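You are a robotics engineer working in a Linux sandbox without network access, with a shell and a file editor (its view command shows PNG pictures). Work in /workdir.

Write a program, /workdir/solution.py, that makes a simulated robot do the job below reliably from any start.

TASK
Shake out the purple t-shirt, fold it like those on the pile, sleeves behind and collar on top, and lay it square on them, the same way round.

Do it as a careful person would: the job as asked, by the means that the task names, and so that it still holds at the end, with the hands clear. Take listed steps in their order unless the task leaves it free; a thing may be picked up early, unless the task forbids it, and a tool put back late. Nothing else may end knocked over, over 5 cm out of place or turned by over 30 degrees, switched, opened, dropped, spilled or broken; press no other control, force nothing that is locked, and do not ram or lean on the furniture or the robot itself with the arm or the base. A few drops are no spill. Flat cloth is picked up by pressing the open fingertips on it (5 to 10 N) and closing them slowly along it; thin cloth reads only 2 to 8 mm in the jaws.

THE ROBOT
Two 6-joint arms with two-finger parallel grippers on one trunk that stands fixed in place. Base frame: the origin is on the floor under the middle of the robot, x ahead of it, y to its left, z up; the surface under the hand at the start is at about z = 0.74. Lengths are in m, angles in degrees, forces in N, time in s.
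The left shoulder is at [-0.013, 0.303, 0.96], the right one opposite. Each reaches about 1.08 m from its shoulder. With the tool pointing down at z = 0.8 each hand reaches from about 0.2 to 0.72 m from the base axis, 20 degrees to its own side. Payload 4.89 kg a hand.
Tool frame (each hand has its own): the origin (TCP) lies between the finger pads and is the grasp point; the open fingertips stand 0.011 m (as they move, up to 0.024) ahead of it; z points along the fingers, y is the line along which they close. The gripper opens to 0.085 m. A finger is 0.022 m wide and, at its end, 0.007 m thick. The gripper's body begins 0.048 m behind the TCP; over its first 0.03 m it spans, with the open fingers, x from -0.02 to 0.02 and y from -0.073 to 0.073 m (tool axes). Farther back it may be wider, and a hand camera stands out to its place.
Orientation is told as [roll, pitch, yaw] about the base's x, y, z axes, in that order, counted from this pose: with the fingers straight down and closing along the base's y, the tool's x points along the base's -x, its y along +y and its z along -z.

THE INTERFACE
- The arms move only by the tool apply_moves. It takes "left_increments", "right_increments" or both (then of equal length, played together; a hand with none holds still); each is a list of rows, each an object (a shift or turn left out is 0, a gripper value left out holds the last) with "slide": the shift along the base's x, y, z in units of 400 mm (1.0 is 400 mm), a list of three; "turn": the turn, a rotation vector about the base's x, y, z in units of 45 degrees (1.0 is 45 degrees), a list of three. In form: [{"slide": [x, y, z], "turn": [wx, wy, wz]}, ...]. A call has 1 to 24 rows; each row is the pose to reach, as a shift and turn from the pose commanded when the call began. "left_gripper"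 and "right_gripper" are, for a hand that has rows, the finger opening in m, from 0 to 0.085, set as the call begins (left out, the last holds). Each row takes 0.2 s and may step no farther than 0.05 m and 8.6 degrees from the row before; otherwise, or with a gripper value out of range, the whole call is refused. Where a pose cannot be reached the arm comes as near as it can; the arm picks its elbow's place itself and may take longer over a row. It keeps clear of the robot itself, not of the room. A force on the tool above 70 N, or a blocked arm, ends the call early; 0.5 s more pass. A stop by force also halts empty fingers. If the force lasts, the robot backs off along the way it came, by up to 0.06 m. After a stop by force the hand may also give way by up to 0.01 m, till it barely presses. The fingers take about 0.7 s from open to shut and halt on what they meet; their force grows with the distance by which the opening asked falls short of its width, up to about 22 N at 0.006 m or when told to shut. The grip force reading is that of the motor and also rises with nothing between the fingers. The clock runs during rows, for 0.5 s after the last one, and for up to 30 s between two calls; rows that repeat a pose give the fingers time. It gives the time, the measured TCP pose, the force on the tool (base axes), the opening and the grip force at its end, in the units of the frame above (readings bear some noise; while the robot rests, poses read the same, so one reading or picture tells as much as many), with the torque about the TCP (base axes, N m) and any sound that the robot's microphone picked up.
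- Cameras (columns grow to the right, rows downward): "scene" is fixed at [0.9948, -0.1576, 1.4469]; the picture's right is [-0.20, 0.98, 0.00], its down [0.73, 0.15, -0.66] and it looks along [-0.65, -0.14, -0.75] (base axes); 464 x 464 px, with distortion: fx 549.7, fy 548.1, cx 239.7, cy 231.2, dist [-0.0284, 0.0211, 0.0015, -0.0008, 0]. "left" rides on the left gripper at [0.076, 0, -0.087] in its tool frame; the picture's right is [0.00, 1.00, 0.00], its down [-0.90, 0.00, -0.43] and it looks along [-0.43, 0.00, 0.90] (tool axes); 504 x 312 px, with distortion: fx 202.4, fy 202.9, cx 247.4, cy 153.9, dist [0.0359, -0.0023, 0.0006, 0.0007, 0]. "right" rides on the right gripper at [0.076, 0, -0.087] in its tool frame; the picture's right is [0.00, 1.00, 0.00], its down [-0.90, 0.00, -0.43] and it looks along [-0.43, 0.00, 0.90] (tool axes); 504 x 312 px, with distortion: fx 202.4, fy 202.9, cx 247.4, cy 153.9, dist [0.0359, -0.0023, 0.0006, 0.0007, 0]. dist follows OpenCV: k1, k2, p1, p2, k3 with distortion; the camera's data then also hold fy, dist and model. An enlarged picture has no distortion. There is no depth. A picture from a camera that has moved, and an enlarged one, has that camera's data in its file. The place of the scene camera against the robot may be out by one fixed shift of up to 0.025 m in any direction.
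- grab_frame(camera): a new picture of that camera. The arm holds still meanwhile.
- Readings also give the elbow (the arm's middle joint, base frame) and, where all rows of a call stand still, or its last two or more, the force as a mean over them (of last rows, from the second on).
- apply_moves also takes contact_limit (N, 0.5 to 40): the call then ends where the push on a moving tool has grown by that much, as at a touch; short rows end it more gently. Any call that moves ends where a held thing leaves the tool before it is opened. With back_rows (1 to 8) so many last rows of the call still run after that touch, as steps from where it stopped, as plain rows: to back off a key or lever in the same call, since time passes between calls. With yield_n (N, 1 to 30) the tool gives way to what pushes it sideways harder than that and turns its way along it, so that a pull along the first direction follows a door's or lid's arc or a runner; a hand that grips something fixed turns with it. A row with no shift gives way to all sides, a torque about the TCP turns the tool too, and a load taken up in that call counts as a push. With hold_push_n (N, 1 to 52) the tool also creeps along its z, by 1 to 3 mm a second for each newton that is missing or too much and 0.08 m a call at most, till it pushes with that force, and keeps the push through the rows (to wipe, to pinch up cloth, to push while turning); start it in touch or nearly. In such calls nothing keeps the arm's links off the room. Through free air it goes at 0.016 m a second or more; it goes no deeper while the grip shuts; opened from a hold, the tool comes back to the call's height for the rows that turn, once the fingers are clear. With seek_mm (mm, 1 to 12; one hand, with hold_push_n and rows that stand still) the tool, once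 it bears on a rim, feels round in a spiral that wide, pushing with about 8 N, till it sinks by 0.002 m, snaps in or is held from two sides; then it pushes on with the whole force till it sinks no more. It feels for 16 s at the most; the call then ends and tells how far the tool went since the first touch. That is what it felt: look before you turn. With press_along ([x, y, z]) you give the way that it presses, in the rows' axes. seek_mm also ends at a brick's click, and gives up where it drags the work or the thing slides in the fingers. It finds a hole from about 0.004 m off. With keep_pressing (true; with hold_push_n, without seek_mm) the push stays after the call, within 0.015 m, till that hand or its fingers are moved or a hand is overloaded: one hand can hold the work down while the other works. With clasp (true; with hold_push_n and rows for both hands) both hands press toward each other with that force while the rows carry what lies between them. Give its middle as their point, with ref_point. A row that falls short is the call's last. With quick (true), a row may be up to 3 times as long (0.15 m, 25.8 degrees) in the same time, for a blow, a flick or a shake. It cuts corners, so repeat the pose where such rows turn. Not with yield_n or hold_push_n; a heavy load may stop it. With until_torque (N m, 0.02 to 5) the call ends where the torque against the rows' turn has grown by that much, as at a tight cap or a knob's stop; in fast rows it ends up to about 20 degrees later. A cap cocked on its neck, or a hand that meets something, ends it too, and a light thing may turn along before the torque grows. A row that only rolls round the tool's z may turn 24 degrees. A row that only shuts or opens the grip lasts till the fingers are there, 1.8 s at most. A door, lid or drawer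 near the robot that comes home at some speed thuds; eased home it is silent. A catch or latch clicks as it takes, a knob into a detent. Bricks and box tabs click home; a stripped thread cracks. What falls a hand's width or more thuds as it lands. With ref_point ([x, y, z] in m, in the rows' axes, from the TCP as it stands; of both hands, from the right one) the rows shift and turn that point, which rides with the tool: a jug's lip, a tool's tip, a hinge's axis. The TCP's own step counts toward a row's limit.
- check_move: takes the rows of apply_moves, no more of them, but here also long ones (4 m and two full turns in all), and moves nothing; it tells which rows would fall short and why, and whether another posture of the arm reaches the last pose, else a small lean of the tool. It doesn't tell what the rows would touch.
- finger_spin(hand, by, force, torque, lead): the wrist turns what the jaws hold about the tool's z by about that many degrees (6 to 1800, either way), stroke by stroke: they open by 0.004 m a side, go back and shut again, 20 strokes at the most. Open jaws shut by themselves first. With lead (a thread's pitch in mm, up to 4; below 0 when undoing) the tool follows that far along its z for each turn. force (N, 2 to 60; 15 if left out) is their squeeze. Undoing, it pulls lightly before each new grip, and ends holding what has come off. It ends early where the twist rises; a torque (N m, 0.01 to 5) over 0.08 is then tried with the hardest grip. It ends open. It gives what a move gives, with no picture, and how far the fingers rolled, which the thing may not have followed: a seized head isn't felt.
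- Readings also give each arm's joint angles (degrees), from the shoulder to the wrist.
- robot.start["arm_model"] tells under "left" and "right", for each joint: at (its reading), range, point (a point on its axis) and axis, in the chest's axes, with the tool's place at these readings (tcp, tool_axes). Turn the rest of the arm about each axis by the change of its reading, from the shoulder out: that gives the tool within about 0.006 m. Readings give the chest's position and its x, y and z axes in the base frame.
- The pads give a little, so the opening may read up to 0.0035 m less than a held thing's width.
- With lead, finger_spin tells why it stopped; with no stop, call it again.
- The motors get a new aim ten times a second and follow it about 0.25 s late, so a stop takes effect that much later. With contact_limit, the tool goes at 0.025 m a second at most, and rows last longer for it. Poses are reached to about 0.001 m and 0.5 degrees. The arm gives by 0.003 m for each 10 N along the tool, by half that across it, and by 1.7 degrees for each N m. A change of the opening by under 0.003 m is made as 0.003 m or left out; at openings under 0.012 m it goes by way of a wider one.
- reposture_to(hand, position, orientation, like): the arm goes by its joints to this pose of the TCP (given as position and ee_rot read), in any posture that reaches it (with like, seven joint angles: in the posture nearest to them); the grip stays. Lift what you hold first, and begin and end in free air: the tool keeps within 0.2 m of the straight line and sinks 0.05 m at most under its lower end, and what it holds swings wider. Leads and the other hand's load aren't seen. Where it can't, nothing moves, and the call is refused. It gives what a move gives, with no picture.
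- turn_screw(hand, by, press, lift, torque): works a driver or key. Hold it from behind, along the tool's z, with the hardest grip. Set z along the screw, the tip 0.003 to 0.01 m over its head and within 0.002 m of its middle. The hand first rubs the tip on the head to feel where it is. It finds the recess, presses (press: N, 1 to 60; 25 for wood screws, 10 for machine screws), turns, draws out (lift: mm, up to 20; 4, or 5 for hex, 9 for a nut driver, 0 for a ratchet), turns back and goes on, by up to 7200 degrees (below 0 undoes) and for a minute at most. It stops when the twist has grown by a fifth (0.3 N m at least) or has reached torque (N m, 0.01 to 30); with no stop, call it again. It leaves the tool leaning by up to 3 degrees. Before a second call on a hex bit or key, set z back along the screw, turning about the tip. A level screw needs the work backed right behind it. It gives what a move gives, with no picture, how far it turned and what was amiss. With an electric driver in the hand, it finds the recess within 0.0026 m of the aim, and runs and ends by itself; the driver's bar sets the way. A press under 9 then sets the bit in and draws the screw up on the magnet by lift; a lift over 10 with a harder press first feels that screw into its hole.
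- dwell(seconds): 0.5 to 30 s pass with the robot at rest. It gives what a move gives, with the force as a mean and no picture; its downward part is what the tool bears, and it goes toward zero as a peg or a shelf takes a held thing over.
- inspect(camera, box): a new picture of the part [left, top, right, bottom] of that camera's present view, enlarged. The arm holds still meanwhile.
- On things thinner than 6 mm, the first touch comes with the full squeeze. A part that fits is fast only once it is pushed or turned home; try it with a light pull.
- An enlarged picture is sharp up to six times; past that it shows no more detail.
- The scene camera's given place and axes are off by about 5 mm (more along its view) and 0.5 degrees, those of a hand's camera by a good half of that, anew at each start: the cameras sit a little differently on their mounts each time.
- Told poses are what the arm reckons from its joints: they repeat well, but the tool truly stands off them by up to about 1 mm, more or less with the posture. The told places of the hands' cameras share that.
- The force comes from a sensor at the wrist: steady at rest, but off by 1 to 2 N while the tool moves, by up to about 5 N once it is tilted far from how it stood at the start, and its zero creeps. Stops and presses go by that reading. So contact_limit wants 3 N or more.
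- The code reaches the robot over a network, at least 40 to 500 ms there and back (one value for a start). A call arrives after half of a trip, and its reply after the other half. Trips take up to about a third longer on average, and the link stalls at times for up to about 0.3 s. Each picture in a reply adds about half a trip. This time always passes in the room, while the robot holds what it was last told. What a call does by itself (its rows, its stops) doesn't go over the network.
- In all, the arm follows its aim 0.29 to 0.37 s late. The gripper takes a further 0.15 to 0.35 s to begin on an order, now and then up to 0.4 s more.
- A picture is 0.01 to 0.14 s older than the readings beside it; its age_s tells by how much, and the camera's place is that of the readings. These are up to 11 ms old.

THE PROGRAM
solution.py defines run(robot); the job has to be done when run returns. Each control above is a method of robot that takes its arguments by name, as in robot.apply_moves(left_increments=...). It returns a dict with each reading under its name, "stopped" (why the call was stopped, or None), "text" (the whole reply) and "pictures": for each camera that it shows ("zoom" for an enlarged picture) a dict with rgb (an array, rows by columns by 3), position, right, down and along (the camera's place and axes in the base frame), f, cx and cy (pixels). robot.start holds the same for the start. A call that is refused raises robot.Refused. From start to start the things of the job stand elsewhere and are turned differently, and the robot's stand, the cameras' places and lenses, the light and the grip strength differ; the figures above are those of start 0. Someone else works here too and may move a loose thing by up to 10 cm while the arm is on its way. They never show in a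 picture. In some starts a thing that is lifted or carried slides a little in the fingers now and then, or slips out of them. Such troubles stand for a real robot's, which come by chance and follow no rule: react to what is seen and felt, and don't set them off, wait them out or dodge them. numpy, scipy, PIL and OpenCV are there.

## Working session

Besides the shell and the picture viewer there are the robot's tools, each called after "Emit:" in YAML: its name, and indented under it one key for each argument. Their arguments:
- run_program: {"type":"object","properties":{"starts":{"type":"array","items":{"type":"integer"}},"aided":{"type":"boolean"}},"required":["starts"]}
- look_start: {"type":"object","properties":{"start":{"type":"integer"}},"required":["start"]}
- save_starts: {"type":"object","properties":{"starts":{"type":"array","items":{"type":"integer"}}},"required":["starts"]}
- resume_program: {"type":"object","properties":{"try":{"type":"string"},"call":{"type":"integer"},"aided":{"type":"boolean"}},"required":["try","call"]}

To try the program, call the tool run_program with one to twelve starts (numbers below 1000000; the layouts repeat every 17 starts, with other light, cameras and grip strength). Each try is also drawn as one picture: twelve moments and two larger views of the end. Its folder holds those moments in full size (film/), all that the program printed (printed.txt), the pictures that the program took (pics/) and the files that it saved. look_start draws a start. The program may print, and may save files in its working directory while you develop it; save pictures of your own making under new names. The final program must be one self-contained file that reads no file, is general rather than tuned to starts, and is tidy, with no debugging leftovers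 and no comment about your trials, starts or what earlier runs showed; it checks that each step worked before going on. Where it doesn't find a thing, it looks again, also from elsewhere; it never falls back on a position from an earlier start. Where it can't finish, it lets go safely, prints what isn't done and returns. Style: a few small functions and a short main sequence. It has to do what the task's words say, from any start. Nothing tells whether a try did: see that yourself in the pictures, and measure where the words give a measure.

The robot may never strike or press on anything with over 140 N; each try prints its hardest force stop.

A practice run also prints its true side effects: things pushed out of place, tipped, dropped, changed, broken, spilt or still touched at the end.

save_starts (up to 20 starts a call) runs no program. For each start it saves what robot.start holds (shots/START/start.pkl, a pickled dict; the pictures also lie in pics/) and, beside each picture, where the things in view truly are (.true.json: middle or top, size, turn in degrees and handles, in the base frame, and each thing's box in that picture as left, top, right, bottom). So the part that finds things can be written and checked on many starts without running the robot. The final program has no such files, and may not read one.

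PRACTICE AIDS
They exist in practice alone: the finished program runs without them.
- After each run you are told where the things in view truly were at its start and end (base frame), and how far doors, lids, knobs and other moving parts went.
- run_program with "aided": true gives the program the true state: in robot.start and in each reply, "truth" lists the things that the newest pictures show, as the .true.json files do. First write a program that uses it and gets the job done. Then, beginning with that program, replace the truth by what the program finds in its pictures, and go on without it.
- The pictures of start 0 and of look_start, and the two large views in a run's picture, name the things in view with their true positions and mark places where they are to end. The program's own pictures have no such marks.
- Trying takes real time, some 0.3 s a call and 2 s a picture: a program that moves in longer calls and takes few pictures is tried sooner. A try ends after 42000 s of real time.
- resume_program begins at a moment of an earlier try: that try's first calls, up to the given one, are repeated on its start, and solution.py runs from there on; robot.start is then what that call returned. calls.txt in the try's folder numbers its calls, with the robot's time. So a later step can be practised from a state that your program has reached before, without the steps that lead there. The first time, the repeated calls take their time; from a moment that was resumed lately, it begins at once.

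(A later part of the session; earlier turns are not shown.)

```bash
cd /workdir/dev; wc -l c1_arms.py c2_see.py c3_spread.py c4_fold.py hook.py; cat c4_fold.py
```

```text
  410 c1_arms.py
  197 c2_see.py
  255 c3_spread.py
  297 c4_fold.py
   95 hook.py
 1254 total


# ---------------------------------------------------------------- folding

FOLD_LINE, FOLDED_LENGTH = 0.091, 0.227


def plan_fold(table, spots, target, bite):
    """Turns the cloth at the spots over in an arc. target(held point) gives its end, top, last height and last lean.
    A hand that closed askew turns to the mirrored angle on the way, as the cloth in it does."""
    def arc(pinch, share):
        start, (end, top, height, lean) = pinch.held, target(pinch.held)
        return [waypoint(start + k * (end - start), 0.004 + k * height + top * (1 - abs(2 * k - 1) ** 1.5),
                         k * lean * unit(end - start), -k * share * pinch.askew) for k in np.arange(1, 7) / 6]

    def routes(pinches):
        for share in (2, 1, 0) if any(pinch.askew for pinch in pinches.values()) else (2,):
            yield 150 * (2 - share), [arc(pinch, share) for pinch in pinches.values()]

    return plan_carry(spots, routes, table.relief, bite)


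def follow(arms, table, cloth, frame, side):
    """Looks at the shirt again and finds its frame by the part of the outline that was left alone."""
    still = frame.local(cloth.outline[::4])
    still = still[side * still[:, 0] < 0.04]
    now = table.find_shirt(arms, frame.world([0, LENGTH / 2]), 0.008)
    shifts = [0, now.points.mean(0) - cloth.points.mean(0)]
    frames = [fit(now, Frame(frame.origin + shift, frame.angle), still) for shift in shifts]
    frame = min(frames, key=lambda found: abs(gaps(now, found, still)).mean())
    if abs(gaps(now, frame, still)).mean() > 0.008:
        raise Spoiled("the shirt slid out of shape")
    return now, frame


def flap_spot(cloth, frame, side, zone):
    """Where to take hold of a side's hem corner or sleeve, and how far that part sticks out over the fold line."""
    points = frame.local(cloth.outline) * [side, 1]
    points = points[points[:, 1] < 0.14] if zone == "hem" else points[points[:, 1] >= 0.22]
    excess = points[:, 0].max() - FOLD_LINE
    if zone == "hem":
        points = points[points[:, 0] > FOLD_LINE + 0.5 * excess] if excess > 0 else points
        return points[np.argmax(points @ [1, -0.7])] + [-0.01, 0.012], excess
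    return points[points[:, 0] > FOLD_LINE + excess - 0.012].mean(0) - [0.01, 0], excess


def plan_side_fold(table, frame, side, spots, layer=0, bite=0.03, aside=0.0):
    """Turns the cloth at these spots, given as if on the left side, over that side's fold line.
    The spots are moved aside, away from the shirt's tips, by this much."""
    def target(point):
        x, y = frame.local(point) * [side, 1]
        mirror, top = 2 * FOLD_LINE - x, 0.7 * (x - FOLD_LINE)
        if y < 0.2:
            return frame.world([side * min(mirror + 0.01, 0.06), 0.012 + aside]), max(top, 0.03), 0.014, 10
        slack, reach, least = (0.018, 0.06, 0.03) if len(spots) == 2 else (0.002, 0.03, 0.075)
        return frame.world([side * min(mirror + slack, reach), y]), max(top, least), 0.024 + 0.01 * layer, 30

    spots = [(x, y + aside) if y < 0.2 else (x - 0.6 * aside, y) for x, y in spots]
    plan = plan_fold(table, [(frame.world([side * x, y]), -side * frame.x) for x, y in spots], target, bite)
    if plan and (len(spots) == 1 or plan.cost < 280):
        return plan


def fold_sides(arms, table, cloth, frame):
    """Folds both sides with their sleeves onto the back; gives what is seen then, and the frame."""
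    for layer, side in enumerate(sorted((1, -1), key=lambda side: side * frame.x @ table.frame.y)):
        bite = 0.03
        for zones in (["hem", "sleeve"], ["sleeve"], ["hem"], ["sleeve"], ["hem"]):
            spots, excesses = zip(*[flap_spot(cloth, frame, side, zone) for zone in zones])
            plans = (plan_side_fold(table, frame, side, spots, layer, bite, aside) for aside in (0, 0.02, 0.04)[:5 - 2 * len(zones)])
            plan = next(filter(None, plans), None) if min(excesses) > 0.02 else None
            if plan:
                bite = bite if arms.carry(plan, stroke=0.02) else 0.042
                cloth, frame = follow(arms, table, cloth, frame, side)
        if max(flap_spot(cloth, frame, side, zone)[1] for zone in ("hem", "sleeve")) > 0.035:
            raise Spoiled("a side would not stay folded in")
    return cloth, frame


def strip_frame(cloth, frame):
    """The frame of a shirt whose sides are folded in, from the middles of its two ends."""
    x, y = frame.local(cloth.points).T
    ends = [frame.world([np.percentile(x[abs(y - y.min() - place) < 0.03], [2, 98]).mean(), y.min() + place]) for place in (0.06, 0.34)]
    frame = Frame(ends[0], angle(ends[1] - ends[0]))
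    return Frame(frame.world([0, np.percentile(frame.local(cloth.points)[:, 1], 1) - 0.004]), frame.angle)


def plan_half_fold(table, frame, spots, length):
    def target(point):
        x, y = frame.local(point)
        return frame.world([x, 2 * (length - FOLDED_LENGTH) - 0.014 - y]), 0.135, 0.03, 30

    return plan_fold(table, [(frame.world(spot), frame.y) for spot in spots], target, 0.036)


def fold_in_half(arms, table, cloth, frame):
    """Brings the hem over toward the shoulders; gives what is seen then, and the frame."""
    for depth in (0.012, 0.018, 0.024, 0.032):
        frame = strip_frame(cloth, frame)
        x, y = frame.local(cloth.points).T
        edges = np.percentile(x[y < 0.035], [99, 1])
        plans = (plan_half_fold(table, frame, [[place, y[abs(x - place) < 0.008].min() + depth] for place in places], y.max())
                 for places in (edges - [0.016, -0.016], edges - [0.008, -0.008]))
        held = arms.carry(next(filter(None, plans), None), thickness=0.004, force=8, stroke=0.025)
        cloth = table.find_shirt(arms, frame.world([0, LENGTH * (0.72 if held else 0.5)]), 0.014)
        length = np.ptp(frame.local(cloth.outline)[:, 1])
        if length < 0.28:
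            return cloth, frame
        if length < np.ptp(y) - 0.04:
            break
    raise Spoiled("the shirt could not be folded in half")


# ---------------------------------------------------------------- laying it on the pile

STACK_BITE, STACK_STROKE, STACK_LEAN, COLLAR_END = 0.05, -0.02, 35, 0.095
LAY_DOWN = (1.14, 1.04), (1.0, 0.9), (0.68, 0.73), (0.33, 0.44), (0.13, 0.2), (0, 0)


def plan_hang(table, package, size, goal, floor, flip):
    """Lifts the folded shirt by the corners of its fold till it hangs, and lays it down at the goal, collar first."""
    def way(pinch, turn):
        x, y = package.local(pinch.held)
        hang, low, twist = size[1] / 2 - y, floor + 0.025, turn - 2 * flip * pinch.askew
        top = low + hang + 0.02
        lifted, over = package.world([0, y + 0.08]), goal.world([0, COLLAR_END + (LAY_DOWN[0][0] - 1) * hang])
        points = [waypoint(package.world([x, y + ahead]), height) for ahead, height in ((0.03, 0.07), (0.06, 0.16), (0.08, top))]
        points += [waypoint(lifted + k * (over - lifted) + x * heading(package.angle + 90 + k * turn), top, turn=k * twist)
                   for k in (0.3, 0.6, 0.9)]
        return points + [waypoint(goal.world([-x if flip else x, COLLAR_END + (short - 1) * hang]), low + high * hang,
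                                  -STACK_LEAN * (1 - 0.6 * short) * goal.y, twist) for short, high in LAY_DOWN]

    def routes(pinches):
        stance = line_turn(pinches["left"].held, pinches["right"].held)
        turn = wrap(stance + goal.angle - package.angle + 180 * flip) - stance
        if abs(stance + turn) < 125:
            yield abs(turn) / 4, [way(pinch, turn) for pinch in pinches.values()], goal

    corners = mirrored([[size[0] / 2 - 0.022, STACK_BITE / 2 - 0.006 - size[1] / 2]])
    return plan_carry([(corner, package.y) for corner in package.world(corners)], routes, table.relief, STACK_BITE)


def plan_push(table, start, shift):
    """How shut fingers can push the pile along one of its axes; or None."""
    ahead = unit(start.world(shift) - start.origin)
    rim = start.world([0, 0.008] - unit(shift) * (PILE_SIZE / 2 + 0.007))
    stations = [(-0.026, 0.12), (-0.026, 0.002), (norm(shift), 0.002), (norm(shift) - 0.015, 0.008), (norm(shift) - 0.015, 0.12)]
    leans = LEANS[LEANS @ ahead < -10]
    options = []
    for (hand, other), turn in itertools.product(itertools.permutations(SIDE), range(-90, 91, 45)):
        poses = np.tile([waypoint(rim + along * ahead, height, turn=turn + angle(rim - BASE[hand][:2]))
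                         for along, height in stations], (len(leans), 1, 1))
        poses[..., 3:5] = leans[:, None]
        poses[..., 2] += 0.012 * np.sin(np.radians(norm(leans)))[:, None]
        bad, balls = trouble(hand, poses, table.fixed)
        bad += clash(balls, arm_at(other, PARK[other])[0], 0.035)
        costs = 2e4 * bad.max(1) + norm(leans + 25 * ahead) + abs(turn) / 10
        options.append(SimpleNamespace(cost=costs.min(), hand=hand, poses=poses[costs.argmin()], end=start.shifted(shift)))
    best = min(options, key=lambda option: option.cost)
    return best if best.cost < 250 else None


def push_pile(arms, table, goal, axes):
    """Pushes the pile to the goal, first along one of its axes and then along the other."""
    for axis in np.eye(2)[axes]:
        shift = axis * table.pile.local(goal.origin)
        plan = norm(shift) > 0.018 and plan_push(table, table.pile, shift)
        if plan and arms.travel({plan.hand: plan.poses[0]}, opening=0):
            if arms.go({plan.hand: plan.poses[1:2]}, step=0.03) and arms.go({plan.hand: plan.poses[2:3]}, step=0.012):
                table.set_pile(arms, plan.end)
            arms.go({plan.hand: arms.pose(plan.hand) + plan.poses[3:] - plan.poses[2]}, step=0.03, settle=0)


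def pile_places(table):
    """Where the pile stands, and the places nearer to the left arm to which it can be pushed and from which it can be put back."""
    def both_ways(start, shift):
        return not shift.any() or plan_push(table, start, shift) and plan_push(table, start.shifted(shift), -shift)

    places = [table.pile]
    for aside in np.outer([0, 0.06, 0.12], [1, 0]):
        if both_ways(table.pile, aside):
            start = table.pile.shifted(aside)
            places += [start.shifted(nearer) for nearer in np.outer(np.arange(not aside.any(), 7), [0, -0.03])
                       if table.frame.local(start.world(nearer))[1] > 0.1 and both_ways(start, nearer)]
    return places


def plan_delivery(table, package, size, flip, goals):
    """The best way to lay the folded shirt on the pile, with the pile at one of these places."""
    body = package.world(mirrored(polyline((0, -0.5), (0.5, -0.5), (0.5, 0.5), (0, 0.5), spacing=0.1)) * size)
    plans = []
    for goal in goals:
        shift = table.pile.local(goal.origin).round(3)
        swept = [table.pile.shifted(shift * part) for part in ([1, 0], [1, 0.5], [1, 1]) if shift.any()]
        if not any((abs(frame.local(body)) < PILE_SIZE / 2 - 0.005).all(1).any() for frame in swept):
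            plan = plan_hang(table, package, size, goal, PILE_HEIGHT, flip)
            if plan:
                plan.cost += 100 * np.count_nonzero(shift) + 300 * abs(shift).sum()
                plans.append(plan)
    return min(plans, key=lambda plan: plan.cost, default=None)


def plan_stopover(table, package, size, flip, goals):
    """Lays the folded shirt face up on the table, turned so that the hands can change over and take it on to the pile."""
    def cost(where, _):
        ends = [(where([0.07, y]), where([-0.07, y]), height) for y, height in ((-0.09, 0), (0.08, 0.25))]
        return sum(pair_strain(a, b, height) + pair_strain(b, a, height) for a, b, height in ends) / 2

    plans = []
    for _, stop in placements(table, mirrored([[0.07, 0.09], [0.07, -0.09]]), cost)[:12]:
        plan = plan_hang(table, package, size, stop, 0, flip)
        sequel = plan and plan_delivery(table, stop, size, False, goals)
        if sequel:
            plan.cost += sequel.cost
            plans.append(plan)
    return min(plans, key=lambda plan: plan.cost, default=None)


def faults(table, cloth):
    """How the shirt on the pile falls short of neat; each measure reaches 1 at its limit."""
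    package, size = rectangle(cloth, table.pile.angle)
    edges = np.percentile(table.pile.local(cloth.points), [0.7, 99.3], axis=0) * [[-1], [1]]
    outline, emblem = package.local(cloth.outline), package.local(cloth.emblem[at(cloth.gap, cloth.emblem) < -0.008])
    if len(emblem) * CELL ** 2 < 0.0027:
        return {"not showing its front": np.inf}
    chest = outline[abs(outline[:, 0] - emblem[:, 0].mean()) < 0.03, 1].max() - np.percentile(emblem[:, 1], 99)
    pink = ~grown(~(cloth.view.pink & cloth.view.seen), 0.004) & (norm(GRID - table.pile_at) < 0.26)
    return {"of another size": abs(size - table.pile_size - 0.006).max() / 0.023,
            "off the pile's edges": max(abs(edges - table.pile_size / 2 - 0.003).max(), cloth.gap[pink].max(initial=0)) / 0.022,
            "askew": abs(wrap(package.angle - table.pile.angle)) / 8,
            "ragged": max((1 - cloth.area / size.prod()) / 0.07, (abs(outline) - size / 2).max() / 0.016),
            "not showing its collar in the middle": max(abs(emblem[:, 0].mean()) / 0.022, 0.08 / max(chest, 0.01))}


def lay_on_pile(arms, table, cloth, frame):
    """Turns the folded shirt face up and lays it on the pile; gives what is seen then."""
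    for _ in range(6):
        package, size = rectangle(cloth, frame.angle)
        if abs(size - table.pile_size - [0.004, 0]).max() > 0.035:
            raise Spoiled("the folded shirt is not of the pile's shape")
        flip, goals = not shows_print(cloth), pile_places(table)
        plan = plan_delivery(table, package, size, flip, goals)
        if plan and plan.note[0] is not table.pile:
            push_pile(arms, table, plan.note[0], [0, 1])
            table.find_pile(arms)
            plan = plan_hang(table, package, size, table.pile, PILE_HEIGHT, flip)
        elif not plan:
            plan = plan_stopover(table, package, size, flip, goals)
            if not plan:
                break
        frame = plan.note[0] if arms.carry(plan, thickness=0.014, force=12, stroke=STACK_STROKE, slow_from=8) else package
        if frame is table.pile:
            return table.find_shirt(arms, table.pile_at, PILE_HEIGHT + 0.01, height=0.36)
        cloth = table.find_shirt(arms, frame.origin, 0.014)
    raise Spoiled("the folded shirt could not be laid on the pile")


def stack(arms, table, cloth, frame):
    """Lays the folded shirt on the pile, puts the pile back if it was drawn nearer, and checks the result."""
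    def check(cloth):
        wrong = [fault for fault, measure in faults(table, cloth).items() if measure > 1]
        if wrong:
            raise Spoiled("the shirt on the pile is " + " and ".join(wrong))

    table.find_pile(arms)
    home = table.pile
    try:
        check(lay_on_pile(arms, table, cloth, frame))
    finally:
        if home is not table.pile:
            push_pile(arms, table, home, [1, 0])
    if home is not table.pile:
        check(table.find_shirt(arms, table.pile_at, PILE_HEIGHT + 0.01, height=0.36))


def fold_and_stack(arms, table):
    """Does the whole job, starting over from the shaking out where a step has spoilt the shirt."""
    table.folding_places, table.used = {side: folding_places(table, side) for side in (1, -1)}, []
    while True:
        try:
            cloth, frame = shake_out(arms, table)
            cloth, frame = fold_sides(arms, table, cloth, frame)
            cloth, frame = fold_in_half(arms, table, cloth, frame)
            return stack(arms, table, cloth, frame)
        except Spoiled as reason:
            if arms.reading["clock"] > LAST_START:
                raise
            print("Starting over:", reason)


def run(robot):
    arms = Arms(robot)
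    try:
        fold_and_stack(arms, Table(arms))
    except (Unfinished, robot.Refused) as reason:
        print("Not done:", reason)
    arms.travel({}, opening=0.085)
```

```bash
cd /workdir/dev; cat c1_arms.py
```

```text
"""Shakes out the purple t-shirt, folds it like those on the pile and lays it on them.

Points are (x, y) in the base frame and heights count from the table top. A hand's pose is
[x, y, height, lean x, lean y, yaw] of its fingertips; the lean is the way its top is tipped.
"""
import itertools
import re
from types import SimpleNamespace

import cv2
import numpy as np
from scipy import ndimage, optimize
from scipy.spatial.transform import Rotation

TABLE = 0.74
TIP = 0.023
TRAVEL_HEIGHT = 0.16
SIDE = {"left": 1, "right": -1}
BASE = {hand: np.array([0.06, 0.42 * side, 0.96 - TABLE]) for hand, side in SIDE.items()}
PARK = {hand: np.array([0.44, 0.44 * side, 0.30, 0, 0, 0]) for hand, side in SIDE.items()}
DOWN = np.diag([-1.0, 1.0, -1.0])
CELL = 0.002
GRID = np.stack(np.meshgrid(np.arange(0, 1.4, CELL), np.arange(-1.1, 1.0, CELL), indexing="ij"), -1)
RANDOM = np.random.default_rng(0)

PILE_HEIGHT, PILE_SIZE = 0.042, np.array([0.189, 0.229])
HALF_WIDTH, LENGTH = 0.161, 0.446
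LAST_START, LAST_LAY = 850, 1150


class Unfinished(Exception):
    """The job cannot go on."""


class Spoiled(Unfinished):
    """The shirt has to be shaken out anew."""


# ---------------------------------------------------------------- plane geometry

def norm(v):
    return np.linalg.norm(v, axis=-1)


def unit(v):
    return v / (norm(v)[..., None] + 1e-12)


def angle(v):
    return np.degrees(np.arctan2(v[..., 1], v[..., 0]))


def heading(degrees):
    return np.stack([np.cos(np.radians(degrees)), np.sin(np.radians(degrees))], -1)


def left_of(v):
    return np.stack([-v[..., 1], v[..., 0]], -1)


def wrap(degrees, period=360):
    return (degrees + period / 2) % period - period / 2


def above(value, limit):
    return np.maximum(value - limit, 0)


def at(image, points):
    """Values of an image over GRID at these points."""
    index = np.rint((points[..., :2] - GRID[0, 0]) / CELL).astype(int)
    return image[index[..., 0].clip(0, image.shape[0] - 1), index[..., 1].clip(0, image.shape[1] - 1)]


def level(relief, point):
    """The height of what cloth at this point lies on: the table or the pile."""
    return PILE_HEIGHT * (at(relief, point) == PILE_HEIGHT)


def mirrored(points):
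    return np.vstack([points, np.multiply(points, [-1, 1])])


class Frame:
    """Axes on the table: y runs along a direction, x to the left of it."""

    def __init__(self, origin, degrees):
        self.origin, self.angle = np.asarray(origin, float), float(degrees)
        self.y = heading(self.angle)
        self.x = left_of(self.y)

    def world(self, points):
        return self.origin + np.asarray(points) @ [self.x, self.y]

    def local(self, points):
        return (points - self.origin) @ np.transpose([self.x, self.y])

    def shifted(self, point):
        return Frame(self.world(point), self.angle)


# ---------------------------------------------------------------- a model of the arms

BALLS = np.array([35, 50, 50, 55, 40, 60, 60, 50, 50, 60, 60, 60, 60, 60, 90, 90, 68, 68, 68, 85, 85]) / 1000
OWN_ARM_GAP = np.array([0.15, 0.17, 0.18, 0.19, 0.15, 0.19, 0.15])
HULL = np.array([[a * x, b * y, z] for a in (1, -1) for b in (1, -1)
                 for x, y, z in ((0.012, 0.035, -0.035), (0.02, 0.06, -0.07), (0.04, 0.04, -0.12))]
                + [[0.10, y, z] for y in (0.025, -0.025) for z in (-0.095, -0.13)])
LEANS = np.array([p for p in itertools.product(np.arange(-67.5, 68, 7.5), repeat=2) if np.hypot(*p) <= 70])
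LEAN_CHANGE = norm(LEANS[:, None] - LEANS) ** 2 / 60


def tool_axes(poses):
    poses = np.atleast_2d(poses)
    lean = Rotation.from_rotvec(np.c_[-poses[:, 4], poses[:, 3], np.zeros(len(poses))], degrees=True)
    return (lean * Rotation.from_euler("z", poses[:, 5:], degrees=True)).as_matrix() @ DOWN


def arm_at(hand, poses):
    """Centres of the BALLS that cover the arm, how far it is stretched, and its last joint's angle."""
    poses, side, base = np.atleast_2d(poses), SIDE[hand], BASE[hand]
    axes, tip = tool_axes(poses), poses[:, :3]
    x, z = axes[:, :, 0], axes[:, :, 2]
    wrist3 = tip - (TIP + 0.242) * z
    swing = angle(wrist3 - base) + side * np.degrees(np.arcsin(np.minimum(0.134 / norm((wrist3 - base)[:, :2]), 1)))
    across = np.c_[-left_of(heading(swing)), np.zeros(len(poses))]
    link = unit(np.cross(across, z))
    wrist2 = wrist3 - 0.1 * link
    wrist1 = wrist2 - 0.134 * side * across
    span, ahead = norm(wrist1 - base), unit(wrist1 - base)
    foot = np.clip((0.425 ** 2 - 0.392 ** 2 + span ** 2) / (2 * span), 0, 0.425)[:, None]
    elbow = base + foot * ahead + np.sqrt(0.425 ** 2 - foot ** 2) * np.cross(across, ahead)
    balls = [tip - k * z for k in (0.04, 0.09, 0.145, 0.205)] + [tip - 0.11 * z + 0.076 * x, wrist3, wrist2]
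    balls += [wrist3 - 0.035 * z, wrist2 - 0.035 * link, (wrist1 + wrist2) / 2]
    balls += [wrist1 + k * (elbow - wrist1) for k in np.linspace(0, 1, 5)]
    balls += [elbow + k * (base - elbow) + 0.138 * side * across for k in np.linspace(0, 1, 5)] + [base + 0 * tip]
    roll = np.degrees(np.arctan2((np.cross(x, link) * z).sum(1), -(x * link).sum(1)))
    rough = swing - poses[:, 5]
    return np.stack(balls, 1), span, rough + wrap(roll - rough)


def distances(a, b):
    return np.sqrt(above((a ** 2).sum(-1)[..., None] + (b ** 2).sum(-1)[..., None, :] - 2 * a @ b.swapaxes(-1, -2), 0))


def cramping(balls):
    """By how much the hand is too near to its own upper arm."""
    return above(OWN_ARM_GAP, distances(balls[:, :7], balls[:, 16:]).min(2)).max(1)


def trouble(hand, poses, relief):
    """By how much each pose is out of reach or too near the room or the robot's body; and the arm's balls."""
    shape, poses = poses.shape[:-1], poses.reshape(-1, 6)
    balls, span, roll = arm_at(hand, poses)
    hull = poses[:, None, :3] + HULL @ tool_axes(poses).swapaxes(1, 2)
    total = above(span, 0.80) + above(abs(roll), 166) / 500 + above(at(relief, poses), poses[:, 2])
    total += above(at(relief, hull) + 0.012, hull[..., 2]).max(1)
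    total += above(at(relief, balls[:, 5:11]) + 0.08, balls[:, 5:11, 2]).max(1)
    total += above(0.15, norm(balls[:, :11, :2])).max(1) + cramping(balls)
    return total.reshape(shape), balls.reshape(*shape, -1, 3)


def clash(balls, others, margin):
    """By how much two arms are nearer to each other than the margin."""
    return above(margin + BALLS[:, None] + BALLS, distances(balls, others)).max((-1, -2))


def within_reach(hand, poses):
    poses = np.array(poses, float)
    balls, span, _ = arm_at(hand, poses)
    outward = 2 * above(cramping(balls), 0.008) - 1.2 * above(span, 0.807)
    poses[:, :2] += outward[:, None] * unit(poses[:, :2] - BASE[hand][:2])
    return poses


def rows_between(start, end, step, turn):
    change = end - start
    count = np.ceil(max(norm(change[:, :3]).max() / step, norm(change[:, 3:]).max() / turn, 1))
    return list(np.linspace(start, end, int(count) + 1)[1:])


def plan_travel(start, goal, relief):
    """A route of poses for both hands that keeps them high and the arms apart, and how tight it gets."""
    def raised(poses):
        return np.maximum(poses, [-np.inf, -np.inf, TRAVEL_HEIGHT, -np.inf, -np.inf, -np.inf])

    def rated(stations):
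        route = np.array([start, raised(start), *raised(stations), raised(goal), goal])
        rows = np.vstack([rows_between(a, b, 0.04, 8) for a, b in zip(route, route[1:])])
        (left, left_balls), (right, right_balls) = (trouble(hand, rows[:, i], relief) for i, hand in enumerate(SIDE))
        tight = clash(left_balls, right_balls, 0.08)
        cost = len(rows) + 1e4 * np.sum(tight ** 2 + left ** 2 + right ** 2) + np.sum(above(norm(stations[..., 3:5]), 45) ** 2)
        return SimpleNamespace(route=route, tight=tight.max(), cost=cost,
                               clear=tight.max() <= max(tight[0], tight[-1], 0.02) and max(left + right) < 0.03)

    best = rated(np.empty((0, 2, 6)))
    if not best.clear:
        stops = np.array([start, list(PARK.values()), goal])
        orders = [[0, 0, 0], [0, 0, 1], [0, 1, 1], [1, 1, 1], [0, 1, 2], [1, 1, 2], [1, 2, 2], [2, 2, 2]]
        routes = [rated(np.stack([stops[a, 0], stops[b, 1]], 1)) for a in orders for b in orders]
        best = min(routes + [rated(np.linspace(start, goal, 5)[1:-1])], key=lambda option: option.cost)
        for _ in range(0 if best.clear else 250):
            change = RANDOM.normal(size=(3, 2, 6)) * [0.06, 0.06, 0.06, 12, 12, 20] * (RANDOM.random((3, 2, 1)) < 0.3)
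            best = min(best, rated(best.route[2:-2] + change), key=lambda option: option.cost)
    return best


def lean_choices(hand, closing, way, relief):
    """All poses along a way of [x, y, height, wished lean, turn], by [way round, waypoint, lean], with their cost."""
    swing = angle(way[0, :2] - BASE[hand][:2])
    yaws = swing + wrap(closing + np.array([-90, 90]) - swing)
    poses = np.tile(way[:, None], (2, 1, len(LEANS), 1))
    poses[..., 3:5] = (LEANS @ np.stack([heading(yaws), heading(yaws + 90)], 1))[:, None]
    poses[..., 5] += yaws[:, None, None]
    bad, balls = trouble(hand, poses, relief)
    cost = norm(poses[..., 3:5] - way[:, None, 3:5]) ** 2 / 60
    cost[:, 0] += np.where(LEANS[:, 1] == 0, 0.02 * abs(yaws - swing)[:, None], np.inf)
    return SimpleNamespace(poses=poses, bad=bad, balls=balls, cost=cost)


def smoothest(choices, others):
    """The path through the choices that changes its lean least and keeps clear of the other arm's balls."""
    bad = choices.bad + sum(clash(choices.balls, balls[:, None], 0.035) for balls in others)
    cost = choices.cost + 6000 * bad
    total, links = cost[:, 0], []
    for row in cost.swapaxes(0, 1)[1:]:
        step = total[:, None] + LEAN_CHANGE
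        links.append(step.argmin(2))
        total = step.min(2) + row
    way_round, *leans = np.unravel_index(total.argmin(), total.shape)
    for link in links[::-1]:
        leans.insert(0, link[way_round, leans[0]])
    index = way_round, np.arange(len(leans)), leans
    return SimpleNamespace(cost=total.min(), poses=choices.poses[index], balls=choices.balls[index], trouble=bad[index].max())


def plan_paths(closings, ways, relief):
    """Paths for one hand or both, each planned in turn round the other."""
    choices = {hand: lean_choices(hand, closings[hand], np.array(way, float), relief) for hand, way in ways.items()}
    parked = [arm_at(hand, PARK[hand])[0] for hand in SIDE if hand not in ways]
    paths = {}
    for hand in list(ways) * (2 * len(ways) - 1):
        paths[hand] = smoothest(choices[hand], parked + [path.balls for other, path in paths.items() if other != hand])
    return paths


def waypoint(point, height, lean=(0, 0), turn=0):
    return [*point, height, *lean, turn]


def line_turn(left, right):
    """How far the line from the right hand to the left one is turned from the arms' most open stance."""
    middle = (left + right) / 2
    return wrap(angle(left - right) - angle(unit(BASE["left"][:2] - middle) - unit(BASE["right"][:2] - middle)))


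def plan_pinch(hand, spot, inward, bite, relief):
    """The line along which to close the fingers at a spot: inward over the cloth's edge if the arm allows it."""
    turns = np.array([0, 20, -20, 40, -40, 65, -65, 90])
    leans = np.unique(LEANS)
    costs = []
    for closing in angle(inward) + turns:
        yaw = wrap(closing - 90 - angle(spot - BASE[hand][:2]), 180) + angle(spot - BASE[hand][:2])
        poses = np.array([waypoint(spot, level(relief, spot), lean * heading(y), y)
                          for y in (yaw, yaw - 180, yaw + 180) for lean in leans])
        costs.append((6000 * trouble(hand, poses, relief)[0] + norm(poses[:, 3:5]) ** 2 / 200).min())
    cost, askew = min(zip(costs + abs(turns) / 4, turns))
    shift = heading(angle(inward) + askew) * np.cos(np.radians(askew)) * bite / 2
    return SimpleNamespace(closing=angle(inward) + askew, askew=askew, spot=spot, shift=shift, held=spot + shift, cost=cost)


def plan_carry(spots, routes, relief, bite=0.04):
    """The best way to pinch at spots [(point, inward)] and follow one of routes(pinches), or None."""
    best = None
    for hands in itertools.permutations(SIDE, len(spots)):
        pinches = {hand: plan_pinch(hand, *spot, bite, relief) for hand, spot in zip(hands, spots)}
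        crossed = len(hands) == 2 and abs(line_turn(pinches["left"].spot, pinches["right"].spot)) > 105
        if crossed or max(pinch.cost for pinch in pinches.values()) > 120:
            continue
        for extra, ways, *note in routes(pinches):
            if best and extra > best.cost:
                break
            ways = {hand: [waypoint(pinch.spot, level(relief, pinch.spot)), *way] for (hand, pinch), way in zip(pinches.items(), ways)}
            paths = plan_paths({hand: pinch.closing for hand, pinch in pinches.items()}, ways, relief)
            cost = extra + sum(paths[hand].cost + pinches[hand].cost for hand in hands)
            if max(path.trouble for path in paths.values()) < 0.012 and (best is None or cost < best.cost):
                best = SimpleNamespace(cost=cost, pinches=pinches, bite=bite, note=note,
                                       paths={hand: path.poses for hand, path in paths.items()})
    return best


# ---------------------------------------------------------------- moving the arms

class Arms:
    def __init__(self, robot):
        self.robot, self.reading, self.relief = robot, robot.start, np.zeros((1, 1))
        self.yaw = {hand: robot.start[hand + "_ee_rot"][2] for hand in SIDE}

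    def pose(self, hand):
        axes = Rotation.from_euler("xyz", self.reading[hand + "_ee_rot"], degrees=True).as_matrix() @ DOWN
        tip = self.reading[hand + "_position"] + TIP * axes[:, 2] - [0, 0, TABLE]
        lean = -unit(axes[:2, 2]) * np.degrees(np.arccos(np.clip(-axes[2, 2], -1, 1)))
        yaw = angle((tool_axes(np.r_[tip, lean, 0])[0] @ DOWN).T @ axes[:, 1]) - 90
        return np.r_[tip, lean, self.yaw[hand] + wrap(yaw - self.yaw[hand])]

    def holding(self, hands):
        return all(0.0008 < self.reading[hand + "_gripper_width"] < 0.028 for hand in hands)

    def play(self, rows, opening=None, **options):
        """One call with rows of poses, the first being the present one; gives the number of rows that ran."""
        for hand, poses in rows.items():
            axes = tool_axes(poses)
            tcp = poses[:, :3] - TIP * axes[:, :, 2]
            turns = Rotation.from_matrix(axes @ axes[0].T).as_rotvec(degrees=True) / 45
            options[hand + "_increments"] = [{"slide": slide.tolist(), "turn": turn.tolist()}
                                             for slide, turn in zip((tcp[1:] - tcp[0]) / 0.4, turns[1:])]
            if opening is not None:
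                options[hand + "_gripper"] = opening
        self.reading = self.robot.apply_moves(**options)
        short = re.search(r"(?:as the arm can:|stopped in) row (\d+)", self.reading["text"])
        done = min(int(short[1]), len(poses) - 1) if short else len(poses) - 1
        self.yaw.update({hand: poses[done, 5] for hand, poses in rows.items()})
        return done

    def go(self, paths, step=0.045, wait=0, settle=1, **options):
        """Moves the hands together through their paths' poses; tells whether nothing stopped them."""
        goals = np.array([within_reach(hand, path) for hand, path in paths.items()]).swapaxes(0, 1)
        goals, turn = list(goals) + [goals[-1]] * settle, 20 if options.get("quick") else 7
        for _ in range(8):
            rows, reached = [np.array([self.pose(hand) for hand in paths])] * (1 + wait), []
            for goal in goals:
                rows += rows_between(rows[-1], goal, step, turn)
                reached.append(len(rows) - 1)
            done = self.play(dict(zip(paths, np.swapaxes(rows[:25], 0, 1))), **options)
            skipped = done < len(rows[1:25])
            goals, wait = [goal for goal, row in zip(goals, reached) if row > done][skipped and done not in reached:], 0
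            if self.reading["stopped"] or not goals:
                break
        return not self.reading["stopped"]

    def miss(self, goals):
        return max(norm(self.pose(hand)[:3] - goal[:3]) for hand, goal in goals.items())

    def travel(self, goals, opening=None):
        """Takes empty hands to their goals; a hand without a goal parks."""
        goals = {hand: within_reach(hand, [goal])[0] for hand, goal in goals.items()}
        for attempt in range(4):
            ends = {**PARK, **(goals if attempt != 2 else {})}
            way = plan_travel(np.array([self.pose(hand) for hand in SIDE]), np.array(list(ends.values())), self.relief)
            pace = dict(step=0.11, quick=True) if way.tight < 0.03 and attempt == 0 else dict(step=0.04)
            self.go(dict(zip(SIDE, way.route[1:].swapaxes(0, 1))), opening=opening, **pace)
            if self.miss({**PARK, **goals}) < 0.03 and (not goals or self.miss(goals) < 0.01):
                return True
        return False

    def press(self, poses, opening, thickness, force):
        """Sets the open fingertips down on cloth that lies up to this high; tells whether they bear on it."""
        def over(height):
            return {hand: pose + [0, 0, height + 0.011 * np.sin(np.radians(norm(pose[3:5]))), 0, 0, 0] for hand, pose in poses.items()}

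        if not self.travel(over(0.115), opening):
            return False
        unloaded = {hand: self.reading[hand + "_ft_force"][2] for hand in poses}
        self.go({hand: [pose] for hand, pose in over(thickness + 0.006).items()}, step=0.03, settle=0)
        for _ in range(4):
            self.go({hand: [self.pose(hand)] for hand in poses}, settle=2 + int(thickness / 0.006),
                    hold_push_n=force, press_along=[0, 0, -1])
            if all(self.reading[hand + "_ft_force"][2] - unloaded[hand] > 0.45 * force for hand in poses):
                return True
        return False

    def pinch(self, plan, thickness, force):
        """Presses, then sweeps the outer finger over the cloth's edge to the inner one."""
        if not self.press({hand: path[0] for hand, path in plan.paths.items()}, plan.bite, thickness, force):
            return False
        paths = {hand: self.pose(hand) + np.outer([0.5, 1], np.r_[pinch.shift, 0, 0, 0, 0])
                 for hand, pinch in plan.pinches.items()}
        self.go(paths, wait=1, opening=0, hold_push_n=force, press_along=[0, 0, -1])
        return self.holding(paths)

    def release(self, plan, stroke):
        """Opens the fingers and rises, first stroking the pinched fold flat along their closing line."""
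        self.go({hand: [self.pose(hand)] for hand in plan.paths}, settle=0, opening=plan.bite)
        paths = {}
        for hand, path in plan.paths.items():
            along = heading(plan.pinches[hand].closing + path[-1, 5] - path[0, 5])
            rises = 0.004 + 0.03 * np.sin(np.radians(norm(path[-1, 3:5]))), 0.095
            paths[hand] = self.pose(hand) + [np.r_[stroke * along, rise, 0, 0, 0] for rise in rises]
        self.go(paths, step=0.03, settle=0)

    def carry(self, plan, thickness=0.0, force=7, stroke=0.0, shake_at=None, slow_from=None):
        """Pinches, follows the plan and lets go; tells whether the cloth was held all the way."""
        def follow(index, **options):
            return self.go({hand: path[index] for hand, path in plan.paths.items()}, **options)

        if plan is None:
            return False
        held = self.pinch(plan, thickness, force)
        if held and shake_at:
            held = (follow(slice(1, shake_at + 1), settle=0)
                    and follow(shake_at + np.array([1, 1, 0, 0, 1, 1, 0, 0]), step=0.14, settle=0, quick=True)
                    and follow(slice(shake_at + 2, None), wait=5))
        elif held and slow_from:
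            held = follow(slice(1, slow_from), step=0.035) and follow(slice(slow_from, None), step=0.02, wait=2)
        elif held:
            held = follow(slice(1, None), step=0.035)
        if not held and max(self.pose(hand)[2] for hand in plan.paths) > 0.17:
            follow(slice(-2, None))
        self.release(plan, stroke * held)
        return held
```

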